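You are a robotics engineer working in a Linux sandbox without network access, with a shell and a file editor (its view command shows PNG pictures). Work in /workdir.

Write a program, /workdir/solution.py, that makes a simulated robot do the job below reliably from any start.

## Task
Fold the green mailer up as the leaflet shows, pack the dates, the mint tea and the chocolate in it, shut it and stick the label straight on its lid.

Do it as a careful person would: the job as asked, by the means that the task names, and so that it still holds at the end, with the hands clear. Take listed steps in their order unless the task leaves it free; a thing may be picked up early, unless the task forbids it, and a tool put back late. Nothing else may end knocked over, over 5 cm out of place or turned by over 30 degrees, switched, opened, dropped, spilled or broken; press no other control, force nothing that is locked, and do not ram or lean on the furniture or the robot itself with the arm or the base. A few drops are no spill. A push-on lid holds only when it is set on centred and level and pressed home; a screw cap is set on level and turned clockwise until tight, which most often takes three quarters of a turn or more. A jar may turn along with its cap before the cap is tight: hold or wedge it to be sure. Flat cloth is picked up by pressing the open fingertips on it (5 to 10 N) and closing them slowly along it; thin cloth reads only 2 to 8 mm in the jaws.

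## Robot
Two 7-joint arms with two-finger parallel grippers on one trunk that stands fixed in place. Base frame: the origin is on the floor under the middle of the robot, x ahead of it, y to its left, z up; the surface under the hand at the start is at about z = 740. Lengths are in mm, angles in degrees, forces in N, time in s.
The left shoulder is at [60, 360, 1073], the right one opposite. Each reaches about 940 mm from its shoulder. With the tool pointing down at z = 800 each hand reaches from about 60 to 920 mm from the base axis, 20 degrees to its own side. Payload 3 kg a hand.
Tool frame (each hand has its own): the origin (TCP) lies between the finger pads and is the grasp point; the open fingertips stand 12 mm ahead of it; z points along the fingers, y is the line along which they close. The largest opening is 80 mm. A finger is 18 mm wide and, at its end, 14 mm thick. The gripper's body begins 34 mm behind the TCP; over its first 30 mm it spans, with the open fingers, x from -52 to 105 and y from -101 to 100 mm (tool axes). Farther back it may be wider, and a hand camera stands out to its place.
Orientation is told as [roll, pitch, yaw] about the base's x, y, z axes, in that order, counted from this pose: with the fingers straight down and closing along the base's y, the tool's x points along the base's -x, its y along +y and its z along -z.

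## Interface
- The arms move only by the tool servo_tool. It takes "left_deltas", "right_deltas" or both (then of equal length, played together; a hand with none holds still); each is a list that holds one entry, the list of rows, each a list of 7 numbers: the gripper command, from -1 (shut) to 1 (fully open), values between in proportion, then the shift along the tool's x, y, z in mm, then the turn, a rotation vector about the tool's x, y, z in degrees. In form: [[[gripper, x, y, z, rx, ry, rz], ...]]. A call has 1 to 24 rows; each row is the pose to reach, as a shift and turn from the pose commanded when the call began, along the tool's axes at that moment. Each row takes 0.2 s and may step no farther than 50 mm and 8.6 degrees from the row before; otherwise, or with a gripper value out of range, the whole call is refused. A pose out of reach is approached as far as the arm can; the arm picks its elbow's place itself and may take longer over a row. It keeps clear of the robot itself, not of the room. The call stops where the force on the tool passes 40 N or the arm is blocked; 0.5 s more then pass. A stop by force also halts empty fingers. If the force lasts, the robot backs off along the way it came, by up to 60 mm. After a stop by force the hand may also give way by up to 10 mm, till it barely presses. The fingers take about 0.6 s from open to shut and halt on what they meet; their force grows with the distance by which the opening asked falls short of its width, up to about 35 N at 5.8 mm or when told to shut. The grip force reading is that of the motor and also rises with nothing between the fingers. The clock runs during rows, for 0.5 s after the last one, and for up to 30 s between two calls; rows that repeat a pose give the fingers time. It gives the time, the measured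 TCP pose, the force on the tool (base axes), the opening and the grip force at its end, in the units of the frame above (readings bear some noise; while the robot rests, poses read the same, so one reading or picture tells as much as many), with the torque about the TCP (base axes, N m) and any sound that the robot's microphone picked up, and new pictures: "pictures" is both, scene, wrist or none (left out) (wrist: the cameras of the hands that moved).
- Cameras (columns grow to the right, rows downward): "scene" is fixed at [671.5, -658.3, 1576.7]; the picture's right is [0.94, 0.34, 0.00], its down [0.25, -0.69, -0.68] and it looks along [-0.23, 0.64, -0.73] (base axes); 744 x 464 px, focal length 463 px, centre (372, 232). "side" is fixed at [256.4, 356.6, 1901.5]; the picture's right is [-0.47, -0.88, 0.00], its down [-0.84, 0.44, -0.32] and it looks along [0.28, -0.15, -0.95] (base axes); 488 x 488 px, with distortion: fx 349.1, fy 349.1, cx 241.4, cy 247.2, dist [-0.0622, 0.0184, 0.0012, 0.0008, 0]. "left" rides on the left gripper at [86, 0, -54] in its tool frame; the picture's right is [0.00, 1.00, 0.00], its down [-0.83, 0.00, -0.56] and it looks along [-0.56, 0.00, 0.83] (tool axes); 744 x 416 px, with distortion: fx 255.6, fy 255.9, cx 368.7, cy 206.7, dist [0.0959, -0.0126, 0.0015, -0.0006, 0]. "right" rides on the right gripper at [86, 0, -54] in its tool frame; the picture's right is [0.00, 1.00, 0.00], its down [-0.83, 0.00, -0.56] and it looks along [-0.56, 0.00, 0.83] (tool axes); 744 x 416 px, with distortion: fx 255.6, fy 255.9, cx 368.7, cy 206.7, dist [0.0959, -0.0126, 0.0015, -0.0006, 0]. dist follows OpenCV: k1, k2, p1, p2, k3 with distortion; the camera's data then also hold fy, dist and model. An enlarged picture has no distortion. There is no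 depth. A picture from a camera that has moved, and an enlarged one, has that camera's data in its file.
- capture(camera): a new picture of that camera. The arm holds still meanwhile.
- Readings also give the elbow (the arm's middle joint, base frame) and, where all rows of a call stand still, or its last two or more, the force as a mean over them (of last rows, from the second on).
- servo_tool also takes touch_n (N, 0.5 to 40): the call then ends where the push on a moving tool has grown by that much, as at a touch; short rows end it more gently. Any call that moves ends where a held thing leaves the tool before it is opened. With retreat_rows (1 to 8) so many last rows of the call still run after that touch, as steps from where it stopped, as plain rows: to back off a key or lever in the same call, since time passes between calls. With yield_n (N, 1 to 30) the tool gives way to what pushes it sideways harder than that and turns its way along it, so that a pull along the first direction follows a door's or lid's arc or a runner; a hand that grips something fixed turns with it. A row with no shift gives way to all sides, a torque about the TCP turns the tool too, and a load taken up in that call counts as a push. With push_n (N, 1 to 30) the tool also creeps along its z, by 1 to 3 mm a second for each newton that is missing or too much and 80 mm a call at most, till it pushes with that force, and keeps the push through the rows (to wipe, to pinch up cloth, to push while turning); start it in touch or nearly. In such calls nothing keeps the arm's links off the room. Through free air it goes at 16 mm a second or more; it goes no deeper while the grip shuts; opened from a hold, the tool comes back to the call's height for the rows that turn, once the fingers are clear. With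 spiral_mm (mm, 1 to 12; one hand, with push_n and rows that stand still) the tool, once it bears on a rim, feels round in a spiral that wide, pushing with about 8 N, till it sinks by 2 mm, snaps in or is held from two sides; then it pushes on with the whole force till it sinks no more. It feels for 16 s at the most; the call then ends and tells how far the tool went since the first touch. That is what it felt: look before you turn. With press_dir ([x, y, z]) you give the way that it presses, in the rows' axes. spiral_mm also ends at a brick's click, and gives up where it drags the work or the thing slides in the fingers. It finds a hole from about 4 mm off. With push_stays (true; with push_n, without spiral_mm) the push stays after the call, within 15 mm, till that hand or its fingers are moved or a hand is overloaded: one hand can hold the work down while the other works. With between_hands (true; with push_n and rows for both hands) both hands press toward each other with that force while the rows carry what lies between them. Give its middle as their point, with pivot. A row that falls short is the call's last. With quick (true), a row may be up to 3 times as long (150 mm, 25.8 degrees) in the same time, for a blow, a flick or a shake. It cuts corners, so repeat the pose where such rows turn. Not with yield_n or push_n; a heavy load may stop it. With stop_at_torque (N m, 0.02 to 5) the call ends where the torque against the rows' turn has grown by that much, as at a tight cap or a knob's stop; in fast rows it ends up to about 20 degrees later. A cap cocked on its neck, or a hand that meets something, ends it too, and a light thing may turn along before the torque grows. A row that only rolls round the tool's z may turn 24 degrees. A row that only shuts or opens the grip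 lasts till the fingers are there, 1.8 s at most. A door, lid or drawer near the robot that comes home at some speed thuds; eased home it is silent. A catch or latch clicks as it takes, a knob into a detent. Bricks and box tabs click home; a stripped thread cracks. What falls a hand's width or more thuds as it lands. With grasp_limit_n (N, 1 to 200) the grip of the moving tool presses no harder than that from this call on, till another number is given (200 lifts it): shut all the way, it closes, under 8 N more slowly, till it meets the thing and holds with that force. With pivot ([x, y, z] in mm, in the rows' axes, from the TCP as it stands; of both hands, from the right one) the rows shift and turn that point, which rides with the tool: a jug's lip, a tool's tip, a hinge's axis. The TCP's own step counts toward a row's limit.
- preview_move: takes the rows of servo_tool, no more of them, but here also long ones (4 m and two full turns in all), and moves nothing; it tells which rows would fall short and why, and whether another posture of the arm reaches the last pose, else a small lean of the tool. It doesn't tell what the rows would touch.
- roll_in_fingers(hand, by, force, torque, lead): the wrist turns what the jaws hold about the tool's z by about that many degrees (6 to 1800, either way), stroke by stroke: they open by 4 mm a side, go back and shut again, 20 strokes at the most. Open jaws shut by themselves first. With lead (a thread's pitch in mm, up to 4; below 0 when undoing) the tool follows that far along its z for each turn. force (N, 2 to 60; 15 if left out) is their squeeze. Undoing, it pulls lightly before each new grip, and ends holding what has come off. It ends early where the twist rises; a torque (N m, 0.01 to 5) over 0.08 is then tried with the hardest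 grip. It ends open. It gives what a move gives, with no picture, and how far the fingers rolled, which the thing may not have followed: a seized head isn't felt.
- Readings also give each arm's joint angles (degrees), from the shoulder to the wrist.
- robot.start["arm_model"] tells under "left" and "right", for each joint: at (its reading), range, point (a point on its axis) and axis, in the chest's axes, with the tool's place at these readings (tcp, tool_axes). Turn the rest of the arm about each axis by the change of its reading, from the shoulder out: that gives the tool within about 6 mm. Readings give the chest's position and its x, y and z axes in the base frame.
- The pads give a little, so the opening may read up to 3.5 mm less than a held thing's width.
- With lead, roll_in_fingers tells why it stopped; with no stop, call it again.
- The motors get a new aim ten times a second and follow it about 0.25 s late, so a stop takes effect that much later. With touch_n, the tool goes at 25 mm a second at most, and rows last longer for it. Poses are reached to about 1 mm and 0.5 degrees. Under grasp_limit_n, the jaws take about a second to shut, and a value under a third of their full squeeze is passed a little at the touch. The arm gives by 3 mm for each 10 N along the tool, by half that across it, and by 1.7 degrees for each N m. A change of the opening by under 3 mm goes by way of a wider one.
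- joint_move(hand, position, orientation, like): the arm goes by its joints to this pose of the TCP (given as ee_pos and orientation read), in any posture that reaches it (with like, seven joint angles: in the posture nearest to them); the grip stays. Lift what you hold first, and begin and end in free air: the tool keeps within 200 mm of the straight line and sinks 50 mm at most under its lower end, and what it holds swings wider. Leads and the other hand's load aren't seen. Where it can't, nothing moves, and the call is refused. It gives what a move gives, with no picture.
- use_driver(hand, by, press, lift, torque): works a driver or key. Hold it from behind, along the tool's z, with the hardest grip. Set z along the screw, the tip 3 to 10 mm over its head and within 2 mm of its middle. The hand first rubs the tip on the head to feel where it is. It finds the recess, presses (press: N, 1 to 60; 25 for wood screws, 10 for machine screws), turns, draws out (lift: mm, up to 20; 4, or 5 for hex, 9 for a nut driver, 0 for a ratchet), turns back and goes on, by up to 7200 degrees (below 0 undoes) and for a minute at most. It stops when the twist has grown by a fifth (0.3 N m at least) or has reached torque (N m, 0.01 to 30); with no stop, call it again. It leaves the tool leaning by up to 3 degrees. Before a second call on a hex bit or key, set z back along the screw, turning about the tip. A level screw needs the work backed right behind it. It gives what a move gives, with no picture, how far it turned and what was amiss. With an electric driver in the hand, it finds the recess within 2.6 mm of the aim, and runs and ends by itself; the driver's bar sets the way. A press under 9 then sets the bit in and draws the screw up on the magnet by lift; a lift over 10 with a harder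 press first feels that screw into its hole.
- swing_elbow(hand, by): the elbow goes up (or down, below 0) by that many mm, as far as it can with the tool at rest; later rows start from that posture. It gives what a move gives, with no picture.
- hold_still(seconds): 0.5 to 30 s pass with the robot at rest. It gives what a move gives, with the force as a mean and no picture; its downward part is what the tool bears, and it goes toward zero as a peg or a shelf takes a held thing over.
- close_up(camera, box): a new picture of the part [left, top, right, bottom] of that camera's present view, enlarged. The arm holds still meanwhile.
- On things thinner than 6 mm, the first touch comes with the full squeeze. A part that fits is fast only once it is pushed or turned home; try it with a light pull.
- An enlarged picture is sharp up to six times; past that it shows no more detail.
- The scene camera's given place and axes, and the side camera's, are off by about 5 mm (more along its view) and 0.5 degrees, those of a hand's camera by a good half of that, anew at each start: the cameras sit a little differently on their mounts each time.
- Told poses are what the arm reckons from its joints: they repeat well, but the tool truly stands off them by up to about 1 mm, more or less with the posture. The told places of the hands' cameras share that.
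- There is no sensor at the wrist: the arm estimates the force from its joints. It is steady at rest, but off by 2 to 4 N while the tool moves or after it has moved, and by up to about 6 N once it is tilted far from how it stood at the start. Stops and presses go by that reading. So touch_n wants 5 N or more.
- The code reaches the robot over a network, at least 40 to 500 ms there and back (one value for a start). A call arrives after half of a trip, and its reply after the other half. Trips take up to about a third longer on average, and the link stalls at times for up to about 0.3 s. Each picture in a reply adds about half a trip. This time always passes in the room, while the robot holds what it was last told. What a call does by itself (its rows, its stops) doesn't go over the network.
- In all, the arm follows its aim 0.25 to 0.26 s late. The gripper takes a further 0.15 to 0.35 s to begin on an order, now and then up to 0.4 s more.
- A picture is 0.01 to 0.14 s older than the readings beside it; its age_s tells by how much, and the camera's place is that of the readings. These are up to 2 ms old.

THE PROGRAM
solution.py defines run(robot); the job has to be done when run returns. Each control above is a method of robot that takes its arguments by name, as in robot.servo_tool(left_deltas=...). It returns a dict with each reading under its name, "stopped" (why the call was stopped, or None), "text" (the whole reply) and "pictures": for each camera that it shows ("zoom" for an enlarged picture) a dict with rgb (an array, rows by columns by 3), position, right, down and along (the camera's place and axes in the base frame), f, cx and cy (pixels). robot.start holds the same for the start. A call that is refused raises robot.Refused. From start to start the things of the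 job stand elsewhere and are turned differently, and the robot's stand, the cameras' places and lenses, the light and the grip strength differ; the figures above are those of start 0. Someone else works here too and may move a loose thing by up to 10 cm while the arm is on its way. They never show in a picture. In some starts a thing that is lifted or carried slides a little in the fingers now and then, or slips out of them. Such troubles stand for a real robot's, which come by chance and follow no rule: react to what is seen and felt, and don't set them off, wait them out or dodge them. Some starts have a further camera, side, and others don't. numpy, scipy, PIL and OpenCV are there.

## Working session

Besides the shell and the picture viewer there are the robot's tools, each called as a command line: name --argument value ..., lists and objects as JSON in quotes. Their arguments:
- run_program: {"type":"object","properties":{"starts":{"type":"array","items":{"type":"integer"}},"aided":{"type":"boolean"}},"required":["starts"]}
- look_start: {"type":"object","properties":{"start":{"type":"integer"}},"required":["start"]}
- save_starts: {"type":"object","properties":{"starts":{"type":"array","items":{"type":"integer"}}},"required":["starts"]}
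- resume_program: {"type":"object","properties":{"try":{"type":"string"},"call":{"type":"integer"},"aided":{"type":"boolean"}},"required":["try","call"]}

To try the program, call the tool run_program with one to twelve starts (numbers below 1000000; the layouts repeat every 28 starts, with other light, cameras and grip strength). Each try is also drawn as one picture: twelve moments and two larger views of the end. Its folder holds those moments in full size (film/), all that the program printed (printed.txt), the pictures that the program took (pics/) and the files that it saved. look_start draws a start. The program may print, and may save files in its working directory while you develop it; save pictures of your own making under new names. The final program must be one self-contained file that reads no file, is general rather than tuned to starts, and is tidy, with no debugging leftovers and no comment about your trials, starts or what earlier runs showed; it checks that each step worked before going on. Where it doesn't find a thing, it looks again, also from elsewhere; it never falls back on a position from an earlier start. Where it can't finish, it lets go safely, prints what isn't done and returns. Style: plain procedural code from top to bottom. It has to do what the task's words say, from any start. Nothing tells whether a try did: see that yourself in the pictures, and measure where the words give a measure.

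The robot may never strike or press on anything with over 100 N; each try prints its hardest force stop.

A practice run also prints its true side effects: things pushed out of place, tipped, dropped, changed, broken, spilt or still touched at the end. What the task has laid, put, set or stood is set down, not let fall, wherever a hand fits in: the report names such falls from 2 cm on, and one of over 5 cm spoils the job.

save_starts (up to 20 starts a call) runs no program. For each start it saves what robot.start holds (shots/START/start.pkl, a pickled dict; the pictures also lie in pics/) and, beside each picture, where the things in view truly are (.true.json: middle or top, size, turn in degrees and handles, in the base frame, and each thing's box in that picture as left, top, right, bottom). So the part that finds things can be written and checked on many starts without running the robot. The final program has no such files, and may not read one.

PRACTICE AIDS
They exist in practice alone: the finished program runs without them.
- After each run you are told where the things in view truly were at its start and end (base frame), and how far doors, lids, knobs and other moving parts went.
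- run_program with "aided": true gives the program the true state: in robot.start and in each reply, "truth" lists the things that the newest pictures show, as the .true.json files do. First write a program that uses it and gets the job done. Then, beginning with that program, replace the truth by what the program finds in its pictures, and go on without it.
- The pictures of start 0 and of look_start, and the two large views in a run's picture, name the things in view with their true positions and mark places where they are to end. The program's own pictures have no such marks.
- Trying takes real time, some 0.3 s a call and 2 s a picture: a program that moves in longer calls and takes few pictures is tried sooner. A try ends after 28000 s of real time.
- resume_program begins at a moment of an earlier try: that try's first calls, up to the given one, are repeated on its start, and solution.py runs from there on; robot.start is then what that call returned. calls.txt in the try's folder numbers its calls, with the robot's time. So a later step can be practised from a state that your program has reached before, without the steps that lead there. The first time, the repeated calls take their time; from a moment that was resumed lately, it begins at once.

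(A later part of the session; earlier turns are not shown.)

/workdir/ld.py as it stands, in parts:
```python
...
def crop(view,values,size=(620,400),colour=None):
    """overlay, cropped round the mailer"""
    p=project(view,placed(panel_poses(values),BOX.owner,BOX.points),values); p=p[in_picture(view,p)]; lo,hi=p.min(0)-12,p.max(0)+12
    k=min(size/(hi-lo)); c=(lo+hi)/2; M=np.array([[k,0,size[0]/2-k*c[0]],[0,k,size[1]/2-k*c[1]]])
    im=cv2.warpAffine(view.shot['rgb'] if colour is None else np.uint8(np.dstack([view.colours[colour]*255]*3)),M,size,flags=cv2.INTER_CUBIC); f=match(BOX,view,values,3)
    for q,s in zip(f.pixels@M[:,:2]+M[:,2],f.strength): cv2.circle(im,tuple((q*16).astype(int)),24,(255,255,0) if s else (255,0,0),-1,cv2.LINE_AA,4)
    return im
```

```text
truly, at the start (base frame, mm): green mailer middle [566.0, -14.0, 741.0], turned -96.0 degrees; dates middle [754.0, 376.0, 757.0], turned -1.0 degrees; green mailer inside top [570.0, -14.0, 743.0], turned -96.0 degrees; mint tea middle [753.0, 291.0, 757.0], turned -1.0 degrees; chocolate middle [752.0, 206.0, 757.0], turned -1.0 degrees; label middle [609.0, -347.0, 815.0], turned -120.0 degrees; green mailer left inner wall middle [589.0, 204.0, 741.0], turned to 0.0 degrees (shut 90.0, open 0.0); green mailer left wall top middle [585.0, 165.0, 741.0], turned to 0.0 degrees (shut 90.0, open 0.0); green mailer left outer wall middle [581.0, 125.0, 741.0], turned to -0.0 degrees (shut 90.0, open 0.0); green mailer left front ear middle [493.0, 117.0, 741.0], turned to -0.0 degrees (shut 90.0, open 0.0); green mailer right wall top middle [548.0, -193.0, 741.0], turned to 0.0 degrees (shut 90.0, open 0.0); green mailer right inner wall middle [544.0, -232.0, 741.0], turned to 0.0 degrees (shut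 90.0, open 0.0); green mailer right outer wall middle [552.0, -153.0, 741.0], turned to -0.0 degrees (shut 90.0, open 0.0); green mailer right front ear middle [467.0, -127.0, 741.0], turned to -0.0 degrees (shut 90.0, open 0.0); beige work board middle [753.0, 291.0, 744.0], turned -1.0 degrees; green mailer left back ear middle [665.0, 99.0, 741.0], turned to 0.0 degrees (shut 90.0, open 0.0)
truly, at the end (base frame, mm): green mailer middle [529.0, -33.0, 741.0], turned -85.0 degrees; dates middle [533.0, -29.0, 751.0], turned -85.0 degrees; green mailer inside top [533.0, -33.0, 743.0], turned -85.0 degrees; mint tea middle [533.0, -33.0, 767.0], turned -85.0 degrees; chocolate middle [532.0, -33.0, 783.0], turned -86.0 degrees; label middle [529.0, -49.0, 814.0], turned -85.0 degrees; green mailer left wall top middle [521.0, 67.0, 815.0], turned to 85.5 degrees (shut 90.0, open 0.0); green mailer right wall top middle [537.0, -133.0, 814.0], turned to 93.2 degrees (shut 90.0, open 0.0); green mailer left outer wall middle [521.0, 70.0, 778.0], turned to 89.6 degrees (shut 90.0, open 0.0); green mailer right outer wall middle [537.0, -136.0, 778.0], turned to 89.6 degrees (shut 90.0, open 0.0); green mailer left front ear middle [489.0, 64.0, 778.0], turned to 89.4 degrees (shut 90.0, open 0.0); green mailer left lid wing middle [524.0, 56.0, 786.0], turned to 95.7 degrees (shut 90.0, open 0.0); green mailer left inner wall middle [521.0, 63.0, 779.0], turned to 93.9 degrees (shut 90.0, open 0.0); green mailer right front ear middle [505.0, -135.0, 778.0], turned to 89.4 degrees (shut 90.0, open 0.0); green mailer right lid wing middle [538.0, -123.0, 785.0], turned to 93.5 degrees (shut 90.0, open 0.0); green mailer right inner wall middle [536.0, -129.0, 779.0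], turned to 86.2 degrees (shut 90.0, open 0.0)
truly, parts that move: green mailer left inner wall turns from 90 (shut) to 0 (open) degrees: 0 at the start, -0.1 to 110.2 on the way, 93.9 at the end; green mailer left wall top turns from 90 (shut) to 0 (open) degrees: 0 at the start, -0.6 to 90.7 on the way, 85.5 at the end; green mailer left outer wall turns from 90 (shut) to 0 (open) degrees: -0 at the start, -0.1 to 90.3 on the way, 89.6 at the end; green mailer left front ear turns from 90 (shut) to 0 (open) degrees: -0 at the start, -17.1 to 146.4 on the way, 89.4 at the end; green mailer right wall top turns from 90 (shut) to 0 (open) degrees: 0 at the start, -0.1 to 94.9 on the way, 93.2 at the end; green mailer right inner wall turns from 90 (shut) to 0 (open) degrees: 0 at the start, 0 to 109.8 on the way, 86.2 at the end; green mailer right outer wall turns from 90 (shut) to 0 (open) degrees: -0 at the start, -0 to 90.3 on the way, 89.6 at the end; green mailer right front ear turns from 90 (shut) to 0 (open) degrees: -0 at the start, -17.1 to 144.1 on the way, 89.4 at the end
The label lies 0.7 degrees off square.
The mailer is folded, packed, shut and labelled.

start 832134: the program ran to its end; ended at 1083 s after 500 calls; force stops 0; side effects: none; picture: runs/101_start832134/film.png
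truly, at the start (base frame, mm): green mailer middle [564.0, 95.0, 741.0], turned -60.0 degrees; dates middle [707.0, 394.0, 757.0], turned -106.0 degrees; green mailer inside top [568.0, 97.0, 743.0], turned -60.0 degrees; mint tea middle [626.0, 418.0, 757.0], turned -106.0 degrees; chocolate middle [544.0, 443.0, 757.0], turned -106.0 degrees; label middle [609.0, -311.0, 815.0], turned -73.0 degrees; green mailer right wall top middle [654.0, -61.0, 741.0], turned to 0.0 degrees (shut 90.0, open 0.0); green mailer right outer wall middle [634.0, -26.0, 741.0], turned to -0.0 degrees (shut 90.0, open 0.0); green mailer right inner wall middle [674.0, -95.0, 741.0], turned to 0.0 degrees (shut 90.0, open 0.0); green mailer right back ear middle [701.0, 32.0, 741.0], turned to 0.0 degrees (shut 90.0, open 0.0); green mailer right front ear middle [551.0, -55.0, 741.0], turned to -0.0 degrees (shut 90.0, open 0.0); green mailer right lid wing middle [774.0, 79.0, 741.0], turned to 0.0 degrees (shut 90.0, open 0.0); green mailer back wall middle [641.0, 139.0, 741.0], turned to -0.0 degrees (shut 90.0, open 0.0); green mailer left inner wall middle [455.0, 284.0, 741.0], turned to 0.0 degrees (shut 90.0, open 0.0); beige work board middle [626.0, 418.0, 744.0], turned -106.0 degrees; green mailer left wall top middle [475.0, 251.0, 741.0], turned to 0.0 degrees (shut 90.0, open 0.0)
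truly, at the end (base frame, mm): green mailer middle [529.0, 77.0, 741.0], turned -100.0 degrees; dates middle [534.0, 81.0, 751.0], turned -101.0 degrees; green mailer inside top [533.0, 76.0, 743.0], turned -100.0 degrees; mint tea middle [532.0, 77.0, 767.0], turned -101.0 degrees; chocolate middle [532.0, 76.0, 783.0], turned -101.0 degrees; label middle [527.0, 60.0, 814.0], turned -101.0 degrees; green mailer right wall top middle [511.0, -22.0, 814.0], turned to 93.8 degrees (shut 90.0, open 0.0); green mailer left wall top middle [547.0, 175.0, 815.0], turned to 86.4 degrees (shut 90.0, open 0.0); green mailer right outer wall middle [510.0, -25.0, 778.0], turned to 89.6 degrees (shut 90.0, open 0.0); green mailer left outer wall middle [547.0, 179.0, 778.0], turned to 89.6 degrees (shut 90.0, open 0.0); green mailer right front ear middle [479.0, -16.0, 778.0], turned to 89.4 degrees (shut 90.0, open 0.0); green mailer left front ear middle [515.0, 181.0, 778.0], turned to 89.4 degrees (shut 90.0, open 0.0); green mailer right lid wing middle [515.0, -13.0, 785.0], turned to 93.6 degrees (shut 90.0, open 0.0); green mailer left lid wing middle [547.0, 164.0, 786.0], turned to 95.0 degrees (shut 90.0, open 0.0); green mailer right inner wall middle [511.0, -18.0, 778.0], turned to 85.6 degrees (shut 90.0, open 0.0); green mailer left inner wall middle [546.0, 172.0, 779.0], turned to 93.0 degrees (shut 90.0, open 0.0)
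truly, parts that move: green mailer right wall top turns from 90 (shut) to 0 (open) degrees: 0 at the start, 0 to 94.1 on the way, 93.8 at the end; green mailer right outer wall turns from 90 (shut) to 0 (open) degrees: -0 at the start, -0 to 90.4 on the way, 89.6 at the end; green mailer right inner wall turns from 90 (shut) to 0 (open) degrees: 0 at the start, 0 to 109.2 on the way, 85.6 at the end; green mailer right back ear turns from 90 (shut) to 0 (open) degrees: 0 at the start, -27.8 to 145.7 on the way, 89.5 at the end; green mailer right front ear turns from 90 (shut) to 0 (open) degrees: -0 at the start, -17.1 to 148 on the way, 89.4 at the end; green mailer right lid wing turns from 90 (shut) to 0 (open) degrees: 0 at the start, 0 to 159.6 on the way, 93.6 at the end; green mailer back wall turns from 90 (shut) to 0 (open) degrees: -0 at the start, -0 to 148.1 on the way, 91.1 at the end; green mailer left inner wall turns from 90 (shut) to 0 (open) degrees: 0 at the start, -0.1 to 112.2 on the way, 93 at the end
The label lies 0.8 degrees off square.
The mailer is folded, packed, shut and labelled.

start 196983: the program ran to its end; ended at 1256 s after 517 calls; force stops 1, the hardest at 40 N; side effects: none; picture: runs/101_start196983/film.png
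truly, at the start (base frame, mm): green mailer middle [530.0, 12.0, 741.0], turned -78.0 degrees; dates middle [496.0, 490.0, 757.0], turned 23.0 degrees; green mailer inside top [534.0, 13.0, 743.0], turned -78.0 degrees; mint tea middle [529.0, 412.0, 757.0], turned 23.0 degrees; chocolate middle [561.0, 333.0, 757.0], turned 23.0 degrees; label middle [590.0, -355.0, 815.0], turned -106.0 degrees; green mailer right front ear middle [472.0, -126.0, 741.0], turned to -0.0 degrees (shut 90.0, open 0.0); green mailer front wall middle [445.0, -7.0, 741.0], turned to -0.0 degrees (shut 90.0, open 0.0); green mailer right outer wall middle [560.0, -125.0, 741.0], turned to -0.0 degrees (shut 90.0, open 0.0); green mailer right wall top middle [568.0, -164.0, 741.0], turned to 0.0 degrees (shut 90.0, open 0.0); green mailer right inner wall middle [577.0, -202.0, 741.0], turned to 0.0 degrees (shut 90.0, open 0.0); green mailer right back ear middle [641.0, -90.0, 741.0], turned to 0.0 degrees (shut 90.0, open 0.0); green mailer back wall middle [617.0, 31.0, 741.0], turned to -0.0 degrees (shut 90.0, open 0.0); green mailer left front ear middle [420.0, 114.0, 741.0], turned to -0.0 degrees (shut 90.0, open 0.0); beige work board middle [529.0, 412.0, 744.0], turned 23.0 degrees; green mailer left outer wall middle [501.0, 149.0, 741.0], turned to -0.0 degrees (shut 90.0, open 0.0)
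truly, at the end (base frame, mm): green mailer middle [486.0, -13.0, 741.0], turned -79.0 degrees; dates middle [488.0, -8.0, 751.0], turned -79.0 degrees; green mailer inside top [490.0, -12.0, 743.0], turned -79.0 degrees; mint tea middle [490.0, -11.0, 767.0], turned -80.0 degrees; chocolate middle [490.0, -13.0, 783.0], turned -79.0 degrees; label middle [489.0, -26.0, 814.0], turned -79.0 degrees; green mailer left wall top middle [468.0, 85.0, 815.0], turned to 84.6 degrees (shut 90.0, open 0.0); green mailer right wall top middle [504.0, -112.0, 814.0], turned to 90.4 degrees (shut 90.0, open 0.0); green mailer left outer wall middle [467.0, 89.0, 778.0], turned to 89.6 degrees (shut 90.0, open 0.0); green mailer right outer wall middle [505.0, -115.0, 778.0], turned to 89.6 degrees (shut 90.0, open 0.0); green mailer right front ear middle [473.0, -117.0, 779.0], turned to 89.4 degrees (shut 90.0, open 0.0); green mailer left front ear middle [436.0, 79.0, 779.0], turned to 89.4 degrees (shut 90.0, open 0.0); green mailer right lid wing middle [505.0, -101.0, 785.0], turned to 93.9 degrees (shut 90.0, open 0.0); green mailer left lid wing middle [472.0, 75.0, 786.0], turned to 95.8 degrees (shut 90.0, open 0.0); green mailer left inner wall middle [468.0, 82.0, 780.0], turned to 94.8 degrees (shut 90.0, open 0.0); green mailer right inner wall middle [504.0, -108.0, 779.0], turned to 89.0 degrees (shut 90.0, open 0.0)
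truly, parts that move: green mailer right front ear turns from 90 (shut) to 0 (open) degrees: -0 at the start, -17 to 147.6 on the way, 89.4 at the end; green mailer front wall turns from 90 (shut) to 0 (open) degrees: -0 at the start, -0 to 144.2 on the way, 84.1 at the end; green mailer right outer wall turns from 90 (shut) to 0 (open) degrees: -0 at the start, -0 to 90.4 on the way, 89.6 at the end; green mailer right wall top turns from 90 (shut) to 0 (open) degrees: 0 at the start, 0 to 97.6 on the way, 90.4 at the end; green mailer right inner wall turns from 90 (shut) to 0 (open) degrees: 0 at the start, 0 to 110.4 on the way, 89 at the end; green mailer right back ear turns from 90 (shut) to 0 (open) degrees: 0 at the start, -27 to 149 on the way, 89.5 at the end; green mailer back wall turns from 90 (shut) to 0 (open) degrees: -0 at the start, -0 to 147.5 on the way, 91.1 at the end; green mailer left front ear turns from 90 (shut) to 0 (open) degrees: -0 at the start, -17 to 148.2 on the way, 89.4 at the end
The label lies 0.3 degrees off square.
The mailer is folded, packed, shut and labelled.

start 798340: the program ran to its end; ended at 1221 s after 511 calls; force stops 0; side effects: none; picture: runs/101_start798340/film.png
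truly, at the start (base frame, mm): green mailer middle [580.0, -25.0, 741.0], turned -110.0 degrees; dates middle [539.0, 414.0, 757.0], turned 74.0 degrees; green mailer inside top [584.0, -26.0, 743.0], turned -110.0 degrees; mint tea middle [621.0, 390.0, 757.0], turned 74.0 degrees; chocolate middle [703.0, 367.0, 757.0], turned 74.0 degrees; label middle [573.0, -372.0, 815.0], turned -103.0 degrees; green mailer right front ear middle [457.0, -110.0, 741.0], turned to -0.0 degrees (shut 90.0, open 0.0); green mailer front wall middle [498.0, 6.0, 741.0], turned to -0.0 degrees (shut 90.0, open 0.0); green mailer right outer wall middle [532.0, -156.0, 741.0], turned to -0.0 degrees (shut 90.0, open 0.0); green mailer right wall top middle [518.0, -194.0, 741.0], turned to 0.0 degrees (shut 90.0, open 0.0); green mailer right inner wall middle [505.0, -230.0, 741.0], turned to 0.0 degrees (shut 90.0, open 0.0); green mailer right back ear middle [619.0, -170.0, 741.0], turned to 0.0 degrees (shut 90.0, open 0.0); green mailer back wall middle [663.0, -55.0, 741.0], turned to -0.0 degrees (shut 90.0, open 0.0); green mailer left front ear middle [542.0, 120.0, 741.0], turned to -0.0 degrees (shut 90.0, open 0.0); green mailer left outer wall middle [629.0, 106.0, 741.0], turned to -0.0 degrees (shut 90.0, open 0.0); beige work board middle [621.0, 390.0, 744.0], turned 74.0 degrees
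truly, at the end (base frame, mm): green mailer middle [529.0, 29.0, 741.0], turned -91.0 degrees; dates middle [533.0, 33.0, 751.0], turned 89.0 degrees; green mailer inside top [533.0, 29.0, 743.0], turned -91.0 degrees; mint tea middle [534.0, 30.0, 767.0], turned 89.0 degrees; chocolate middle [534.0, 31.0, 783.0], turned 89.0 degrees; label middle [529.0, 13.0, 814.0], turned -92.0 degrees; green mailer left wall top middle [530.0, 130.0, 815.0], turned to 84.4 degrees (shut 90.0, open 0.0); green mailer right wall top middle [527.0, -71.0, 815.0], turned to 90.1 degrees (shut 90.0, open 0.0); green mailer right outer wall middle [527.0, -74.0, 778.0], turned to 89.6 degrees (shut 90.0, open 0.0); green mailer left outer wall middle [531.0, 133.0, 778.0], turned to 89.6 degrees (shut 90.0, open 0.0); green mailer right front ear middle [495.0, -70.0, 778.0], turned to 89.4 degrees (shut 90.0, open 0.0); green mailer left front ear middle [499.0, 130.0, 778.0], turned to 89.4 degrees (shut 90.0, open 0.0); green mailer right lid wing middle [530.0, -61.0, 785.0], turned to 94.3 degrees (shut 90.0, open 0.0); green mailer left lid wing middle [533.0, 120.0, 785.0], turned to 93.3 degrees (shut 90.0, open 0.0); green mailer left inner wall middle [530.0, 126.0, 780.0], turned to 95.0 degrees (shut 90.0, open 0.0); green mailer right inner wall middle [527.0, -67.0, 779.0], turned to 89.3 degrees (shut 90.0, open 0.0)
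truly, parts that move: green mailer right front ear turns from 90 (shut) to 0 (open) degrees: -0 at the start, -17.1 to 148.2 on the way, 89.4 at the end; green mailer front wall turns from 90 (shut) to 0 (open) degrees: -0 at the start, -0 to 144.2 on the way, 85.1 at the end; green mailer right outer wall turns from 90 (shut) to 0 (open) degrees: -0 at the start, -0 to 90.4 on the way, 89.6 at the end; green mailer right wall top turns from 90 (shut) to 0 (open) degrees: 0 at the start, -0.2 to 94.1 on the way, 90.1 at the end; green mailer right inner wall turns from 90 (shut) to 0 (open) degrees: 0 at the start, -0.2 to 109.2 on the way, 89.3 at the end; green mailer right back ear turns from 90 (shut) to 0 (open) degrees: 0 at the start, -24.9 to 145.3 on the way, 89.5 at the end; green mailer back wall turns from 90 (shut) to 0 (open) degrees: -0 at the start, -0 to 146.8 on the way, 91.1 at the end; green mailer left front ear turns from 90 (shut) to 0 (open) degrees: -0 at the start, -17.1 to 152.3 on the way, 89.4 at the end
The label lies 0.9 degrees off square.
The mailer is folded, packed, shut and labelled.
```

```bash
cd /workdir && ls runs | tail -15 && wc -l solution.py && cat x/inbox.py | head -60 && md5sum solution.py && ls -la solution*.py
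```

```text
100_start768180
100_start829716
100_start902820
101_start196983
101_start259316
101_start444566
101_start476432
101_start546528
101_start614371
101_start658865
101_start751981
101_start780184
101_start798340
101_start832134
101_start914256
1680 solution.py
import sys,glob,json,os,numpy as np
from PIL import Image, ImageDraw
runs=sys.argv[1:]
rows=[]
for r in runs:
    fs=sorted(glob.glob(f'runs/{r}/pics/*_left.png'))
    out=[]
    for f in fs:
        n=int(os.path.basename(f)[:3])
        if n<300 or os.path.exists(f'runs/{r}/pics/{n+1:03d}_right.png'): continue
        j=json.load(open(f[:-4]+'.json'))
        p=j.get('position') or j['camera']['position']
        out.append((f,p))
    ymin=min(p[1] for f,p in out)
    rows.append([f for f,p in out if p[1]<ymin+25])
m=max(map(len,rows))
W=Image.new('RGB',(480*m,268*len(rows)))
for i,row in enumerate(rows):
    for k,f in enumerate(row):
        im=Image.open(f).resize((480,268)); ImageDraw.Draw(im).text((4,4),f[5:],fill=(255,0,0)); W.paste(im,(480*k,268*i))
W.save('x/inbox.png')
730ebddce9633f63e11eaba1bb14410c  solution.py
-rw-r--r-- 1 agent agent 77873 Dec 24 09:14 solution.py
-rw-r--r-- 1 agent agent 77395 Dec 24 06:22 solution_095.py
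-rw-r--r-- 1 agent agent 77633 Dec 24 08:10 solution_098.py
```

```bash
cd /workdir && python3 x/inbox.py 101_start259316 && python3 - <<'E'
import glob,os
from PIL import Image, ImageDraw
rs=sorted(glob.glob('runs/101_*'))
W=Image.new('RGB',(400*4,280*3))
for i,r in enumerate(rs):
    f=sorted(glob.glob(r+'/pics/*_right.png'))[-1]
    im=Image.open(f).crop((344,20,744,300)); ImageDraw.Draw(im).text((4,4),f[5:],fill=(255,0,0))
    W.paste(im,(400*(i%4),280*(i//4)))
W.save('x/m101.png')
E
cat runs/101_start259316/printed.txt; ls runs/101_start259316
```

```text
The label lies 0.1 degrees off square.
The mailer is folded, packed, shut and labelled.
calls.txt
film
film.png
pics
printed.txt
solution.py
```

View /workdir/x/inbox.png

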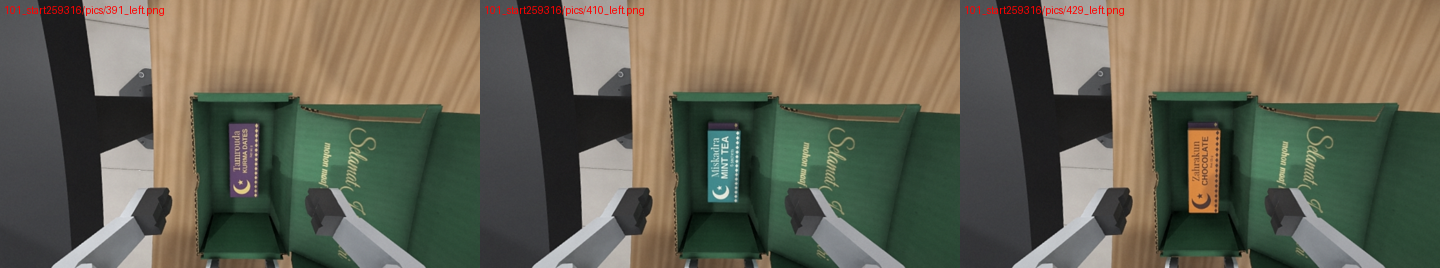

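View /workdir/x/m101.png

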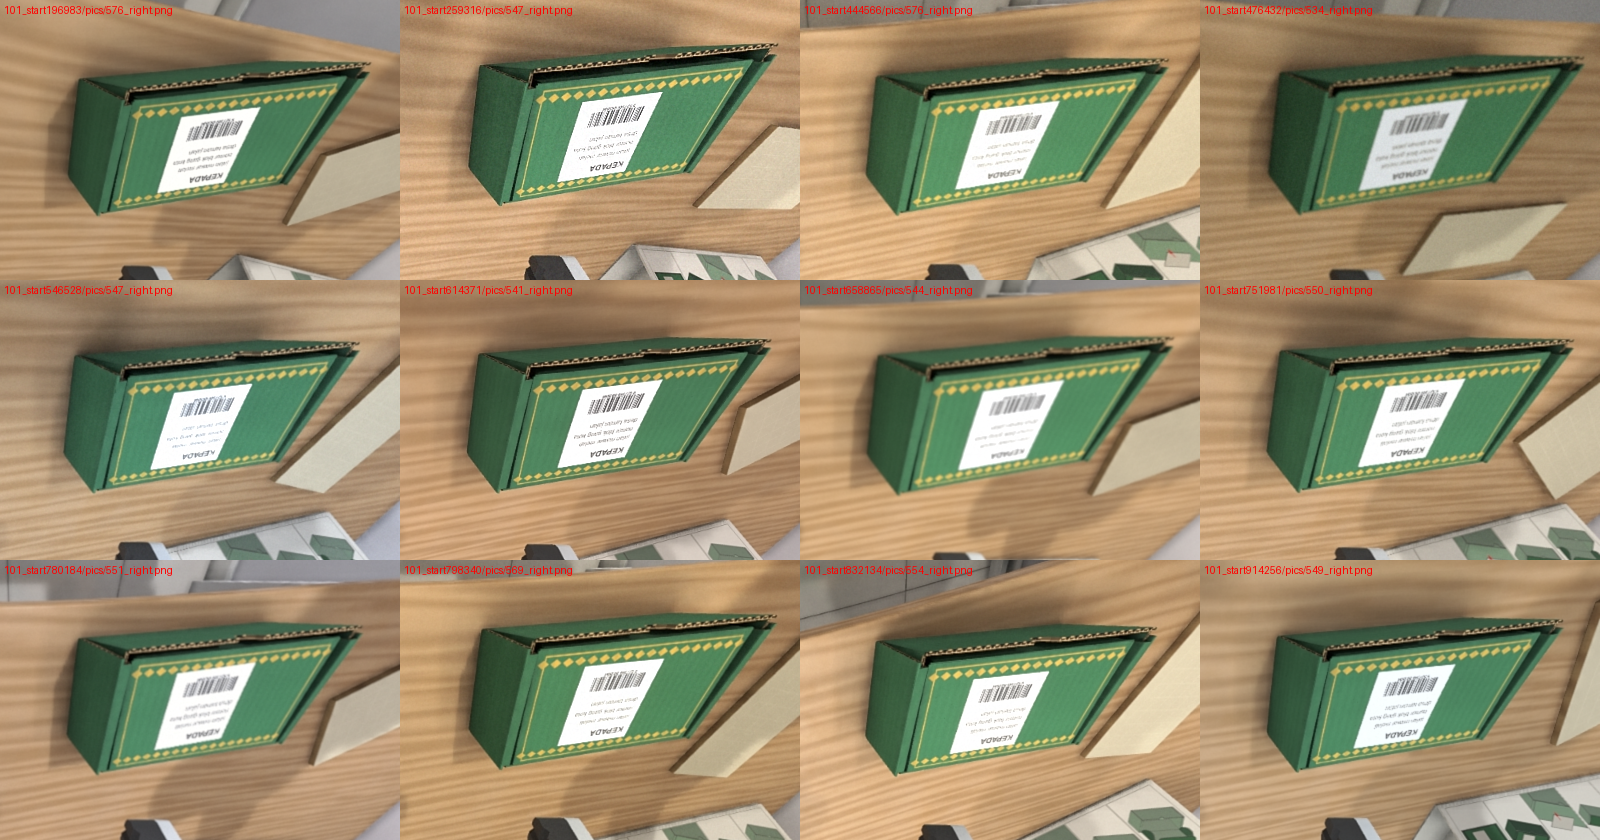

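run_program --starts '[823838,67983,907625,453647,229783,690013,96131,736622,715892,73325,536873,337442]'

```text
start 823838: the program ran to its end; ended at 1050 s after 502 calls; force stops 0; side effects: none; picture: runs/102_start823838/film.png
truly, at the start (base frame, mm): green mailer middle [608.0, -91.0, 741.0], turned -107.0 degrees; dates middle [492.0, 386.0, 757.0], turned 58.0 degrees; green mailer inside top [612.0, -93.0, 743.0], turned -107.0 degrees; mint tea middle [564.0, 341.0, 757.0], turned 58.0 degrees; chocolate middle [636.0, 297.0, 757.0], turned 58.0 degrees; label middle [527.0, -460.0, 815.0], turned -69.0 degrees; green mailer right back ear middle [654.0, -234.0, 741.0], turned to 0.0 degrees (shut 90.0, open 0.0); green mailer right outer wall middle [567.0, -225.0, 741.0], turned to -0.0 degrees (shut 90.0, open 0.0); green mailer right wall top middle [555.0, -263.0, 741.0], turned to 0.0 degrees (shut 90.0, open 0.0); green mailer back wall middle [693.0, -118.0, 741.0], turned to -0.0 degrees (shut 90.0, open 0.0); green mailer right inner wall middle [543.0, -300.0, 741.0], turned to 0.0 degrees (shut 90.0, open 0.0); green mailer right front ear middle [489.0, -183.0, 741.0], turned to -0.0 degrees (shut 90.0, open 0.0); green mailer right lid wing middle [739.0, -257.0, 741.0], turned to 0.0 degrees (shut 90.0, open 0.0); green mailer front wall middle [525.0, -65.0, 741.0], turned to 0.0 degrees (shut 90.0, open 0.0); green mailer lid middle [775.0, -143.0, 741.0], turned to -0.0 degrees (shut 90.0, open 0.0); label feeder middle [572.0, -443.0, 777.0], turned -69.0 degrees
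truly, at the end (base frame, mm): green mailer middle [479.0, -26.0, 741.0], turned -91.0 degrees; dates middle [483.0, -20.0, 751.0], turned -91.0 degrees; green mailer inside top [483.0, -26.0, 743.0], turned -91.0 degrees; mint tea middle [483.0, -23.0, 767.0], turned -92.0 degrees; chocolate middle [483.0, -24.0, 783.0], turned 90.0 degrees; label middle [479.0, -40.0, 814.0], turned -92.0 degrees; green mailer right wall top middle [477.0, -126.0, 814.0], turned to 94.6 degrees (shut 90.0, open 0.0); green mailer left wall top middle [481.0, 75.0, 815.0], turned to 86.4 degrees (shut 90.0, open 0.0); green mailer right outer wall middle [477.0, -129.0, 778.0], turned to 89.7 degrees (shut 90.0, open 0.0); green mailer left outer wall middle [481.0, 78.0, 778.0], turned to 89.6 degrees (shut 90.0, open 0.0); green mailer right front ear middle [445.0, -125.0, 778.0], turned to 89.4 degrees (shut 90.0, open 0.0); green mailer right lid wing middle [479.0, -115.0, 786.0], turned to 94.9 degrees (shut 90.0, open 0.0); green mailer left front ear middle [449.0, 75.0, 778.0], turned to 89.4 degrees (shut 90.0, open 0.0); green mailer right inner wall middle [477.0, -122.0, 778.0], turned to 84.8 degrees (shut 90.0, open 0.0); green mailer left lid wing middle [484.0, 64.0, 785.0], turned to 94.4 degrees (shut 90.0, open 0.0); green mailer left inner wall middle [481.0, 71.0, 779.0], turned to 93.0 degrees (shut 90.0, open 0.0)
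truly, parts that move: green mailer right back ear turns from 90 (shut) to 0 (open) degrees: 0 at the start, -27.8 to 149.3 on the way, 89.5 at the end; green mailer right outer wall turns from 90 (shut) to 0 (open) degrees: -0 at the start, -0 to 90.4 on the way, 89.7 at the end; green mailer right wall top turns from 90 (shut) to 0 (open) degrees: 0 at the start, 0 to 95 on the way, 94.6 at the end; green mailer back wall turns from 90 (shut) to 0 (open) degrees: -0 at the start, -0 to 148.2 on the way, 91.1 at the end; green mailer right inner wall turns from 90 (shut) to 0 (open) degrees: 0 at the start, 0 to 114.3 on the way, 84.8 at the end; green mailer right front ear turns from 90 (shut) to 0 (open) degrees: -0 at the start, -18.5 to 148.5 on the way, 89.4 at the end; green mailer right lid wing turns from 90 (shut) to 0 (open) degrees: 0 at the start, -0.1 to 163.4 on the way, 94.9 at the end; green mailer front wall turns from 90 (shut) to 0 (open) degrees: 0 at the start, 0 to 144.8 on the way, 84.9 at the end
The label lies 0.7 degrees off square.
The mailer is folded, packed, shut and labelled.

start 67983: the program ran to its end; ended at 1068 s after 485 calls; force stops 0; side effects: none; picture: runs/102_start67983/film.png
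truly, at the start (base frame, mm): green mailer middle [525.0, -3.0, 741.0], turned -74.0 degrees; dates middle [472.0, 378.0, 757.0], turned 105.0 degrees; green mailer inside top [528.0, -2.0, 743.0], turned -74.0 degrees; mint tea middle [554.0, 401.0, 757.0], turned 105.0 degrees; chocolate middle [636.0, 423.0, 757.0], turned 105.0 degrees; label middle [566.0, -367.0, 815.0], turned -102.0 degrees; green mailer right outer wall middle [563.0, -137.0, 741.0], turned to -0.0 degrees (shut 90.0, open 0.0); green mailer right wall top middle [574.0, -176.0, 741.0], turned to 0.0 degrees (shut 90.0, open 0.0); green mailer right front ear middle [475.0, -145.0, 741.0], turned to -0.0 degrees (shut 90.0, open 0.0); green mailer right back ear middle [642.0, -97.0, 741.0], turned to 0.0 degrees (shut 90.0, open 0.0); beige work board middle [554.0, 401.0, 744.0], turned 105.0 degrees; green mailer right inner wall middle [585.0, -213.0, 741.0], turned to 0.0 degrees (shut 90.0, open 0.0); green mailer front wall middle [440.0, -27.0, 741.0], turned to -0.0 degrees (shut 90.0, open 0.0); green mailer back wall middle [609.0, 21.0, 741.0], turned to -0.0 degrees (shut 90.0, open 0.0); green mailer right lid wing middle [724.0, -69.0, 741.0], turned to 0.0 degrees (shut 90.0, open 0.0); green mailer left inner wall middle [464.0, 207.0, 741.0], turned to 0.0 degrees (shut 90.0, open 0.0)
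truly, at the end (base frame, mm): green mailer middle [491.0, 25.0, 741.0], turned -91.0 degrees; dates middle [496.0, 29.0, 751.0], turned 90.0 degrees; green mailer inside top [495.0, 25.0, 743.0], turned -91.0 degrees; mint tea middle [495.0, 25.0, 767.0], turned 90.0 degrees; chocolate middle [496.0, 24.0, 783.0], turned 89.0 degrees; label middle [490.0, 11.0, 814.0], turned -91.0 degrees; green mailer right wall top middle [490.0, -75.0, 814.0], turned to 94.6 degrees (shut 90.0, open 0.0); green mailer left wall top middle [492.0, 125.0, 815.0], turned to 86.4 degrees (shut 90.0, open 0.0); green mailer right outer wall middle [489.0, -78.0, 778.0], turned to 89.7 degrees (shut 90.0, open 0.0); green mailer left outer wall middle [492.0, 129.0, 778.0], turned to 89.6 degrees (shut 90.0, open 0.0); green mailer right front ear middle [458.0, -74.0, 778.0], turned to 89.4 degrees (shut 90.0, open 0.0); green mailer left front ear middle [460.0, 126.0, 778.0], turned to 89.4 degrees (shut 90.0, open 0.0); green mailer right lid wing middle [492.0, -65.0, 785.0], turned to 94.6 degrees (shut 90.0, open 0.0); green mailer left lid wing middle [495.0, 115.0, 785.0], turned to 94.3 degrees (shut 90.0, open 0.0); green mailer left inner wall middle [492.0, 122.0, 779.0], turned to 93.1 degrees (shut 90.0, open 0.0); green mailer right inner wall middle [490.0, -71.0, 778.0], turned to 84.8 degrees (shut 90.0, open 0.0)
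truly, parts that move: green mailer right outer wall turns from 90 (shut) to 0 (open) degrees: -0 at the start, -0 to 90.4 on the way, 89.7 at the end; green mailer right wall top turns from 90 (shut) to 0 (open) degrees: 0 at the start, 0 to 94.9 on the way, 94.6 at the end; green mailer right front ear turns from 90 (shut) to 0 (open) degrees: -0 at the start, -17.2 to 150.4 on the way, 89.4 at the end; green mailer right back ear turns from 90 (shut) to 0 (open) degrees: 0 at the start, -27.2 to 147.7 on the way, 89.5 at the end; green mailer right inner wall turns from 90 (shut) to 0 (open) degrees: 0 at the start, 0 to 109.7 on the way, 84.8 at the end; green mailer front wall turns from 90 (shut) to 0 (open) degrees: -0 at the start, -0 to 144.3 on the way, 84.8 at the end; green mailer back wall turns from 90 (shut) to 0 (open) degrees: -0 at the start, -0 to 147.6 on the way, 91.1 at the end; green mailer right lid wing turns from 90 (shut) to 0 (open) degrees: 0 at the start, 0 to 161.7 on the way, 94.6 at the end
The label lies 0.5 degrees off square.
The mailer is folded, packed, shut and labelled.

start 907625: the program ran to its end; ended at 1042 s after 468 calls; force stops 0; side effects: none; picture: runs/102_start907625/film.png
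truly, at the start (base frame, mm): green mailer middle [445.0, 16.0, 741.0], turned -88.0 degrees; dates middle [592.0, 603.0, 757.0], turned -13.0 degrees; green mailer inside top [449.0, 16.0, 743.0], turned -88.0 degrees; mint tea middle [573.0, 520.0, 757.0], turned -13.0 degrees; chocolate middle [553.0, 438.0, 757.0], turned -13.0 degrees; label middle [482.0, -319.0, 815.0], turned -104.0 degrees; green mailer back wall middle [533.0, 19.0, 741.0], turned to -0.0 degrees (shut 90.0, open 0.0); green mailer right back ear middle [535.0, -104.0, 741.0], turned to 0.0 degrees (shut 90.0, open 0.0); green mailer right outer wall middle [449.0, -124.0, 741.0], turned to -0.0 degrees (shut 90.0, open 0.0); green mailer front wall middle [357.0, 13.0, 741.0], turned to -0.0 degrees (shut 90.0, open 0.0); green mailer lid middle [619.0, 22.0, 741.0], turned to -0.0 degrees (shut 90.0, open 0.0); green mailer left back ear middle [527.0, 142.0, 741.0], turned to 0.0 degrees (shut 90.0, open 0.0); green mailer right front ear middle [362.0, -109.0, 741.0], turned to -0.0 degrees (shut 90.0, open 0.0); green mailer left outer wall middle [440.0, 156.0, 741.0], turned to -0.0 degrees (shut 90.0, open 0.0); green mailer right wall top middle [451.0, -164.0, 741.0], turned to 0.0 degrees (shut 90.0, open 0.0); green mailer right lid wing middle [622.0, -97.0, 741.0], turned to 0.0 degrees (shut 90.0, open 0.0)
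truly, at the end (base frame, mm): green mailer middle [469.0, 23.0, 741.0], turned -92.0 degrees; dates middle [475.0, 27.0, 751.0], turned -92.0 degrees; green mailer inside top [473.0, 23.0, 743.0], turned -92.0 degrees; mint tea middle [474.0, 24.0, 767.0], turned -92.0 degrees; chocolate middle [474.0, 23.0, 783.0], turned -91.0 degrees; label middle [467.0, 7.0, 814.0], turned -91.0 degrees; green mailer right wall top middle [466.0, -77.0, 814.0], turned to 94.5 degrees (shut 90.0, open 0.0); green mailer left wall top middle [472.0, 124.0, 815.0], turned to 86.6 degrees (shut 90.0, open 0.0); green mailer right outer wall middle [466.0, -80.0, 778.0], turned to 89.7 degrees (shut 90.0, open 0.0); green mailer right front ear middle [434.0, -76.0, 778.0], turned to 89.4 degrees (shut 90.0, open 0.0); green mailer right lid wing middle [469.0, -66.0, 785.0], turned to 94.4 degrees (shut 90.0, open 0.0); green mailer left outer wall middle [472.0, 127.0, 778.0], turned to 89.6 degrees (shut 90.0, open 0.0); green mailer right inner wall middle [466.0, -73.0, 778.0], turned to 84.9 degrees (shut 90.0, open 0.0); green mailer left front ear middle [440.0, 125.0, 778.0], turned to 89.4 degrees (shut 90.0, open 0.0); green mailer left lid wing middle [474.0, 114.0, 785.0], turned to 93.9 degrees (shut 90.0, open 0.0); green mailer left inner wall middle [472.0, 120.0, 779.0], turned to 92.8 degrees (shut 90.0, open 0.0)
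truly, parts that move: green mailer back wall turns from 90 (shut) to 0 (open) degrees: -0 at the start, -0 to 148.1 on the way, 91.1 at the end; green mailer right back ear turns from 90 (shut) to 0 (open) degrees: 0 at the start, -27.8 to 157.7 on the way, 89.5 at the end; green mailer right outer wall turns from 90 (shut) to 0 (open) degrees: -0 at the start, -0 to 90.4 on the way, 89.7 at the end; green mailer front wall turns from 90 (shut) to 0 (open) degrees: -0 at the start, -0 to 142.4 on the way, 84.8 at the end; green mailer lid turns from 90 (shut) to 0 (open) degrees: -0 at the start, -93.7 to 93.7 on the way, 91.6 at the end; green mailer left back ear turns from 90 (shut) to 0 (open) degrees: 0 at the start, -27.8 to 144.8 on the way, 89.5 at the end; green mailer right front ear turns from 90 (shut) to 0 (open) degrees: -0 at the start, -12.5 to 144 on the way, 89.4 at the end; green mailer left outer wall turns from 90 (shut) to 0 (open) degrees: -0 at the start, -0.1 to 90.3 on the way, 89.6 at the end
The label lies 0.5 degrees off square.
The mailer is folded, packed, shut and labelled.

start 453647: the program ran to its end; ended at 1059 s after 503 calls; force stops 0; side effects: none; picture: runs/102_start453647/film.png
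truly, at the start (base frame, mm): green mailer middle [559.0, 16.0, 741.0], turned -66.0 degrees; dates middle [624.0, 380.0, 757.0], turned 151.0 degrees; green mailer inside top [562.0, 18.0, 743.0], turned -66.0 degrees; mint tea middle [665.0, 455.0, 757.0], turned 151.0 degrees; chocolate middle [707.0, 529.0, 757.0], turned 151.0 degrees; label middle [650.0, -407.0, 815.0], turned -76.0 degrees; green mailer front wall middle [479.0, -20.0, 741.0], turned to -0.0 degrees (shut 90.0, open 0.0); green mailer right front ear middle [531.0, -131.0, 741.0], turned to -0.0 degrees (shut 90.0, open 0.0); beige work board middle [665.0, 455.0, 744.0], turned 151.0 degrees; green mailer right outer wall middle [616.0, -111.0, 741.0], turned to -0.0 degrees (shut 90.0, open 0.0); green mailer right wall top middle [633.0, -148.0, 741.0], turned to 0.0 degrees (shut 90.0, open 0.0); green mailer left front ear middle [429.0, 92.0, 741.0], turned to -0.0 degrees (shut 90.0, open 0.0); green mailer left inner wall middle [468.0, 215.0, 741.0], turned to 0.0 degrees (shut 90.0, open 0.0); green mailer right inner wall middle [649.0, -183.0, 741.0], turned to 0.0 degrees (shut 90.0, open 0.0); green mailer back wall middle [639.0, 53.0, 741.0], turned to -0.0 degrees (shut 90.0, open 0.0); green mailer right back ear middle [688.0, -60.0, 741.0], turned to 0.0 degrees (shut 90.0, open 0.0)
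truly, at the end (base frame, mm): green mailer middle [533.0, 53.0, 741.0], turned -91.0 degrees; dates middle [538.0, 56.0, 751.0], turned 89.0 degrees; green mailer inside top [537.0, 53.0, 743.0], turned -91.0 degrees; label middle [531.0, 37.0, 814.0], turned -90.0 degrees; green mailer right wall top middle [532.0, -47.0, 814.0], turned to 94.5 degrees (shut 90.0, open 0.0); green mailer left wall top middle [534.0, 153.0, 815.0], turned to 84.6 degrees (shut 90.0, open 0.0); green mailer right outer wall middle [532.0, -50.0, 778.0], turned to 89.7 degrees (shut 90.0, open 0.0); green mailer left outer wall middle [534.0, 157.0, 778.0], turned to 89.6 degrees (shut 90.0, open 0.0); green mailer right front ear middle [500.0, -47.0, 778.0], turned to 89.4 degrees (shut 90.0, open 0.0); green mailer left front ear middle [502.0, 154.0, 778.0], turned to 89.4 degrees (shut 90.0, open 0.0); green mailer right lid wing middle [535.0, -36.0, 786.0], turned to 95.6 degrees (shut 90.0, open 0.0); green mailer left lid wing middle [536.0, 143.0, 786.0], turned to 95.3 degrees (shut 90.0, open 0.0); green mailer left inner wall middle [534.0, 150.0, 780.0], turned to 94.8 degrees (shut 90.0, open 0.0); green mailer right inner wall middle [532.0, -43.0, 778.0], turned to 84.9 degrees (shut 90.0, open 0.0); green mailer right back ear middle [560.0, -47.0, 776.0], turned to 89.5 degrees (shut 90.0, open 0.0); green mailer left back ear middle [562.0, 153.0, 776.0], turned to 89.5 degrees (shut 90.0, open 0.0)
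truly, parts that move: green mailer front wall turns from 90 (shut) to 0 (open) degrees: -0 at the start, -0 to 143.7 on the way, 84.8 at the end; green mailer right front ear turns from 90 (shut) to 0 (open) degrees: -0 at the start, -15.8 to 149 on the way, 89.4 at the end; green mailer right outer wall turns from 90 (shut) to 0 (open) degrees: -0 at the start, -0 to 90.4 on the way, 89.7 at the end; green mailer right wall top turns from 90 (shut) to 0 (open) degrees: 0 at the start, 0 to 94.8 on the way, 94.5 at the end; green mailer left front ear turns from 90 (shut) to 0 (open) degrees: -0 at the start, -15.8 to 147.8 on the way, 89.4 at the end; green mailer left inner wall turns from 90 (shut) to 0 (open) degrees: 0 at the start, -0.2 to 110.1 on the way, 94.8 at the end; green mailer right inner wall turns from 90 (shut) to 0 (open) degrees: 0 at the start, 0 to 110.7 on the way, 84.9 at the end; green mailer back wall turns from 90 (shut) to 0 (open) degrees: -0 at the start, -0 to 148.1 on the way, 91.1 at the end
Setback in packing the chocolate: stopped in row 10 (left hand): the held thing left the tool; the commanded pose is now the measured one
The label lies 0.9 degrees off square.
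The mailer is folded, packed, shut and labelled.

start 229783: the program ran to its end; ended at 995 s after 473 calls; force stops 1, the hardest at 40 N; side effects: none; picture: runs/102_start229783/film.png
truly, at the start (base frame, mm): green mailer middle [561.0, 7.0, 741.0], turned -66.0 degrees; dates middle [596.0, 366.0, 757.0], turned -89.0 degrees; green mailer inside top [564.0, 8.0, 743.0], turned -66.0 degrees; mint tea middle [511.0, 365.0, 757.0], turned -89.0 degrees; chocolate middle [426.0, 364.0, 757.0], turned -89.0 degrees; label middle [480.0, -450.0, 815.0], turned -71.0 degrees; green mailer right front ear middle [532.0, -141.0, 741.0], turned to -0.0 degrees (shut 90.0, open 0.0); green mailer right outer wall middle [618.0, -121.0, 741.0], turned to -0.0 degrees (shut 90.0, open 0.0); green mailer right wall top middle [634.0, -158.0, 741.0], turned to 0.0 degrees (shut 90.0, open 0.0); green mailer right inner wall middle [650.0, -193.0, 741.0], turned to 0.0 degrees (shut 90.0, open 0.0); green mailer front wall middle [481.0, -29.0, 741.0], turned to -0.0 degrees (shut 90.0, open 0.0); green mailer right back ear middle [690.0, -70.0, 741.0], turned to 0.0 degrees (shut 90.0, open 0.0); green mailer back wall middle [641.0, 43.0, 741.0], turned to -0.0 degrees (shut 90.0, open 0.0); beige work board middle [511.0, 365.0, 744.0], turned -89.0 degrees; green mailer left inner wall middle [472.0, 206.0, 741.0], turned to 0.0 degrees (shut 90.0, open 0.0); green mailer right lid wing middle [768.0, -31.0, 741.0], turned to 0.0 degrees (shut 90.0, open 0.0)
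truly, at the end (base frame, mm): green mailer middle [472.0, 46.0, 741.0], turned -91.0 degrees; dates middle [477.0, 51.0, 751.0], turned -92.0 degrees; green mailer inside top [476.0, 46.0, 743.0], turned -91.0 degrees; mint tea middle [478.0, 48.0, 767.0], turned -91.0 degrees; chocolate middle [478.0, 45.0, 783.0], turned -91.0 degrees; label middle [470.0, 28.0, 814.0], turned -92.0 degrees; green mailer right wall top middle [470.0, -54.0, 814.0], turned to 94.3 degrees (shut 90.0, open 0.0); green mailer left wall top middle [475.0, 146.0, 815.0], turned to 85.6 degrees (shut 90.0, open 0.0); green mailer right outer wall middle [470.0, -57.0, 778.0], turned to 89.7 degrees (shut 90.0, open 0.0); green mailer left outer wall middle [475.0, 150.0, 778.0], turned to 89.6 degrees (shut 90.0, open 0.0); green mailer left front ear middle [443.0, 147.0, 778.0], turned to 89.4 degrees (shut 90.0, open 0.0); green mailer right front ear middle [438.0, -53.0, 778.0], turned to 89.4 degrees (shut 90.0, open 0.0); green mailer right lid wing middle [473.0, -44.0, 785.0], turned to 94.5 degrees (shut 90.0, open 0.0); green mailer left lid wing middle [477.0, 136.0, 785.0], turned to 94.1 degrees (shut 90.0, open 0.0); green mailer left inner wall middle [474.0, 143.0, 779.0], turned to 93.8 degrees (shut 90.0, open 0.0); green mailer right inner wall middle [470.0, -50.0, 778.0], turned to 85.1 degrees (shut 90.0, open 0.0)
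truly, parts that move: green mailer right front ear turns from 90 (shut) to 0 (open) degrees: -0 at the start, -19 to 149.2 on the way, 89.4 at the end; green mailer right outer wall turns from 90 (shut) to 0 (open) degrees: -0 at the start, -0 to 90.4 on the way, 89.7 at the end; green mailer right wall top turns from 90 (shut) to 0 (open) degrees: 0 at the start, 0 to 95 on the way, 94.3 at the end; green mailer right inner wall turns from 90 (shut) to 0 (open) degrees: 0 at the start, 0 to 108.6 on the way, 85.1 at the end; green mailer front wall turns from 90 (shut) to 0 (open) degrees: -0 at the start, -0 to 145 on the way, 84.8 at the end; green mailer right back ear turns from 90 (shut) to 0 (open) degrees: 0 at the start, -26.7 to 146 on the way, 89.5 at the end; green mailer back wall turns from 90 (shut) to 0 (open) degrees: -0 at the start, -0 to 147.4 on the way, 91.1 at the end; green mailer left inner wall turns from 90 (shut) to 0 (open) degrees: 0 at the start, -0.1 to 109.2 on the way, 93.8 at the end
Setback in raising the front wall: stopped in row 12 (left hand): the force on the tool passed its limit at 40 N (the readings are from after the stop); the commanded pose is now the measured one
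The label lies 0.5 degrees off square.
The mailer is folded, packed, shut and labelled.

start 690013: the program ran to its end; ended at 1026 s after 479 calls; force stops 0; side effects: none; picture: runs/102_start690013/film.png
truly, at the start (base frame, mm): green mailer middle [439.0, -92.0, 741.0], turned -70.0 degrees; dates middle [527.0, 272.0, 757.0], turned 162.0 degrees; green mailer inside top [443.0, -91.0, 743.0], turned -70.0 degrees; mint tea middle [554.0, 352.0, 757.0], turned 162.0 degrees; chocolate middle [581.0, 433.0, 757.0], turned 162.0 degrees; label middle [450.0, -420.0, 815.0], turned -84.0 degrees; beige work board middle [554.0, 352.0, 744.0], turned 162.0 degrees; green mailer right back ear middle [562.0, -179.0, 741.0], turned to 0.0 degrees (shut 90.0, open 0.0); green mailer right outer wall middle [487.0, -224.0, 741.0], turned to -0.0 degrees (shut 90.0, open 0.0); green mailer right wall top middle [500.0, -262.0, 741.0], turned to 0.0 degrees (shut 90.0, open 0.0); green mailer right inner wall middle [513.0, -298.0, 741.0], turned to 0.0 degrees (shut 90.0, open 0.0); green mailer right lid wing middle [643.0, -146.0, 741.0], turned to 0.0 degrees (shut 90.0, open 0.0); green mailer back wall middle [522.0, -62.0, 741.0], turned to -0.0 degrees (shut 90.0, open 0.0); label feeder middle [498.0, -414.0, 777.0], turned -84.0 degrees; green mailer right front ear middle [399.0, -237.0, 741.0], turned to -0.0 degrees (shut 90.0, open 0.0); green mailer lid middle [604.0, -33.0, 741.0], turned to -0.0 degrees (shut 90.0, open 0.0)
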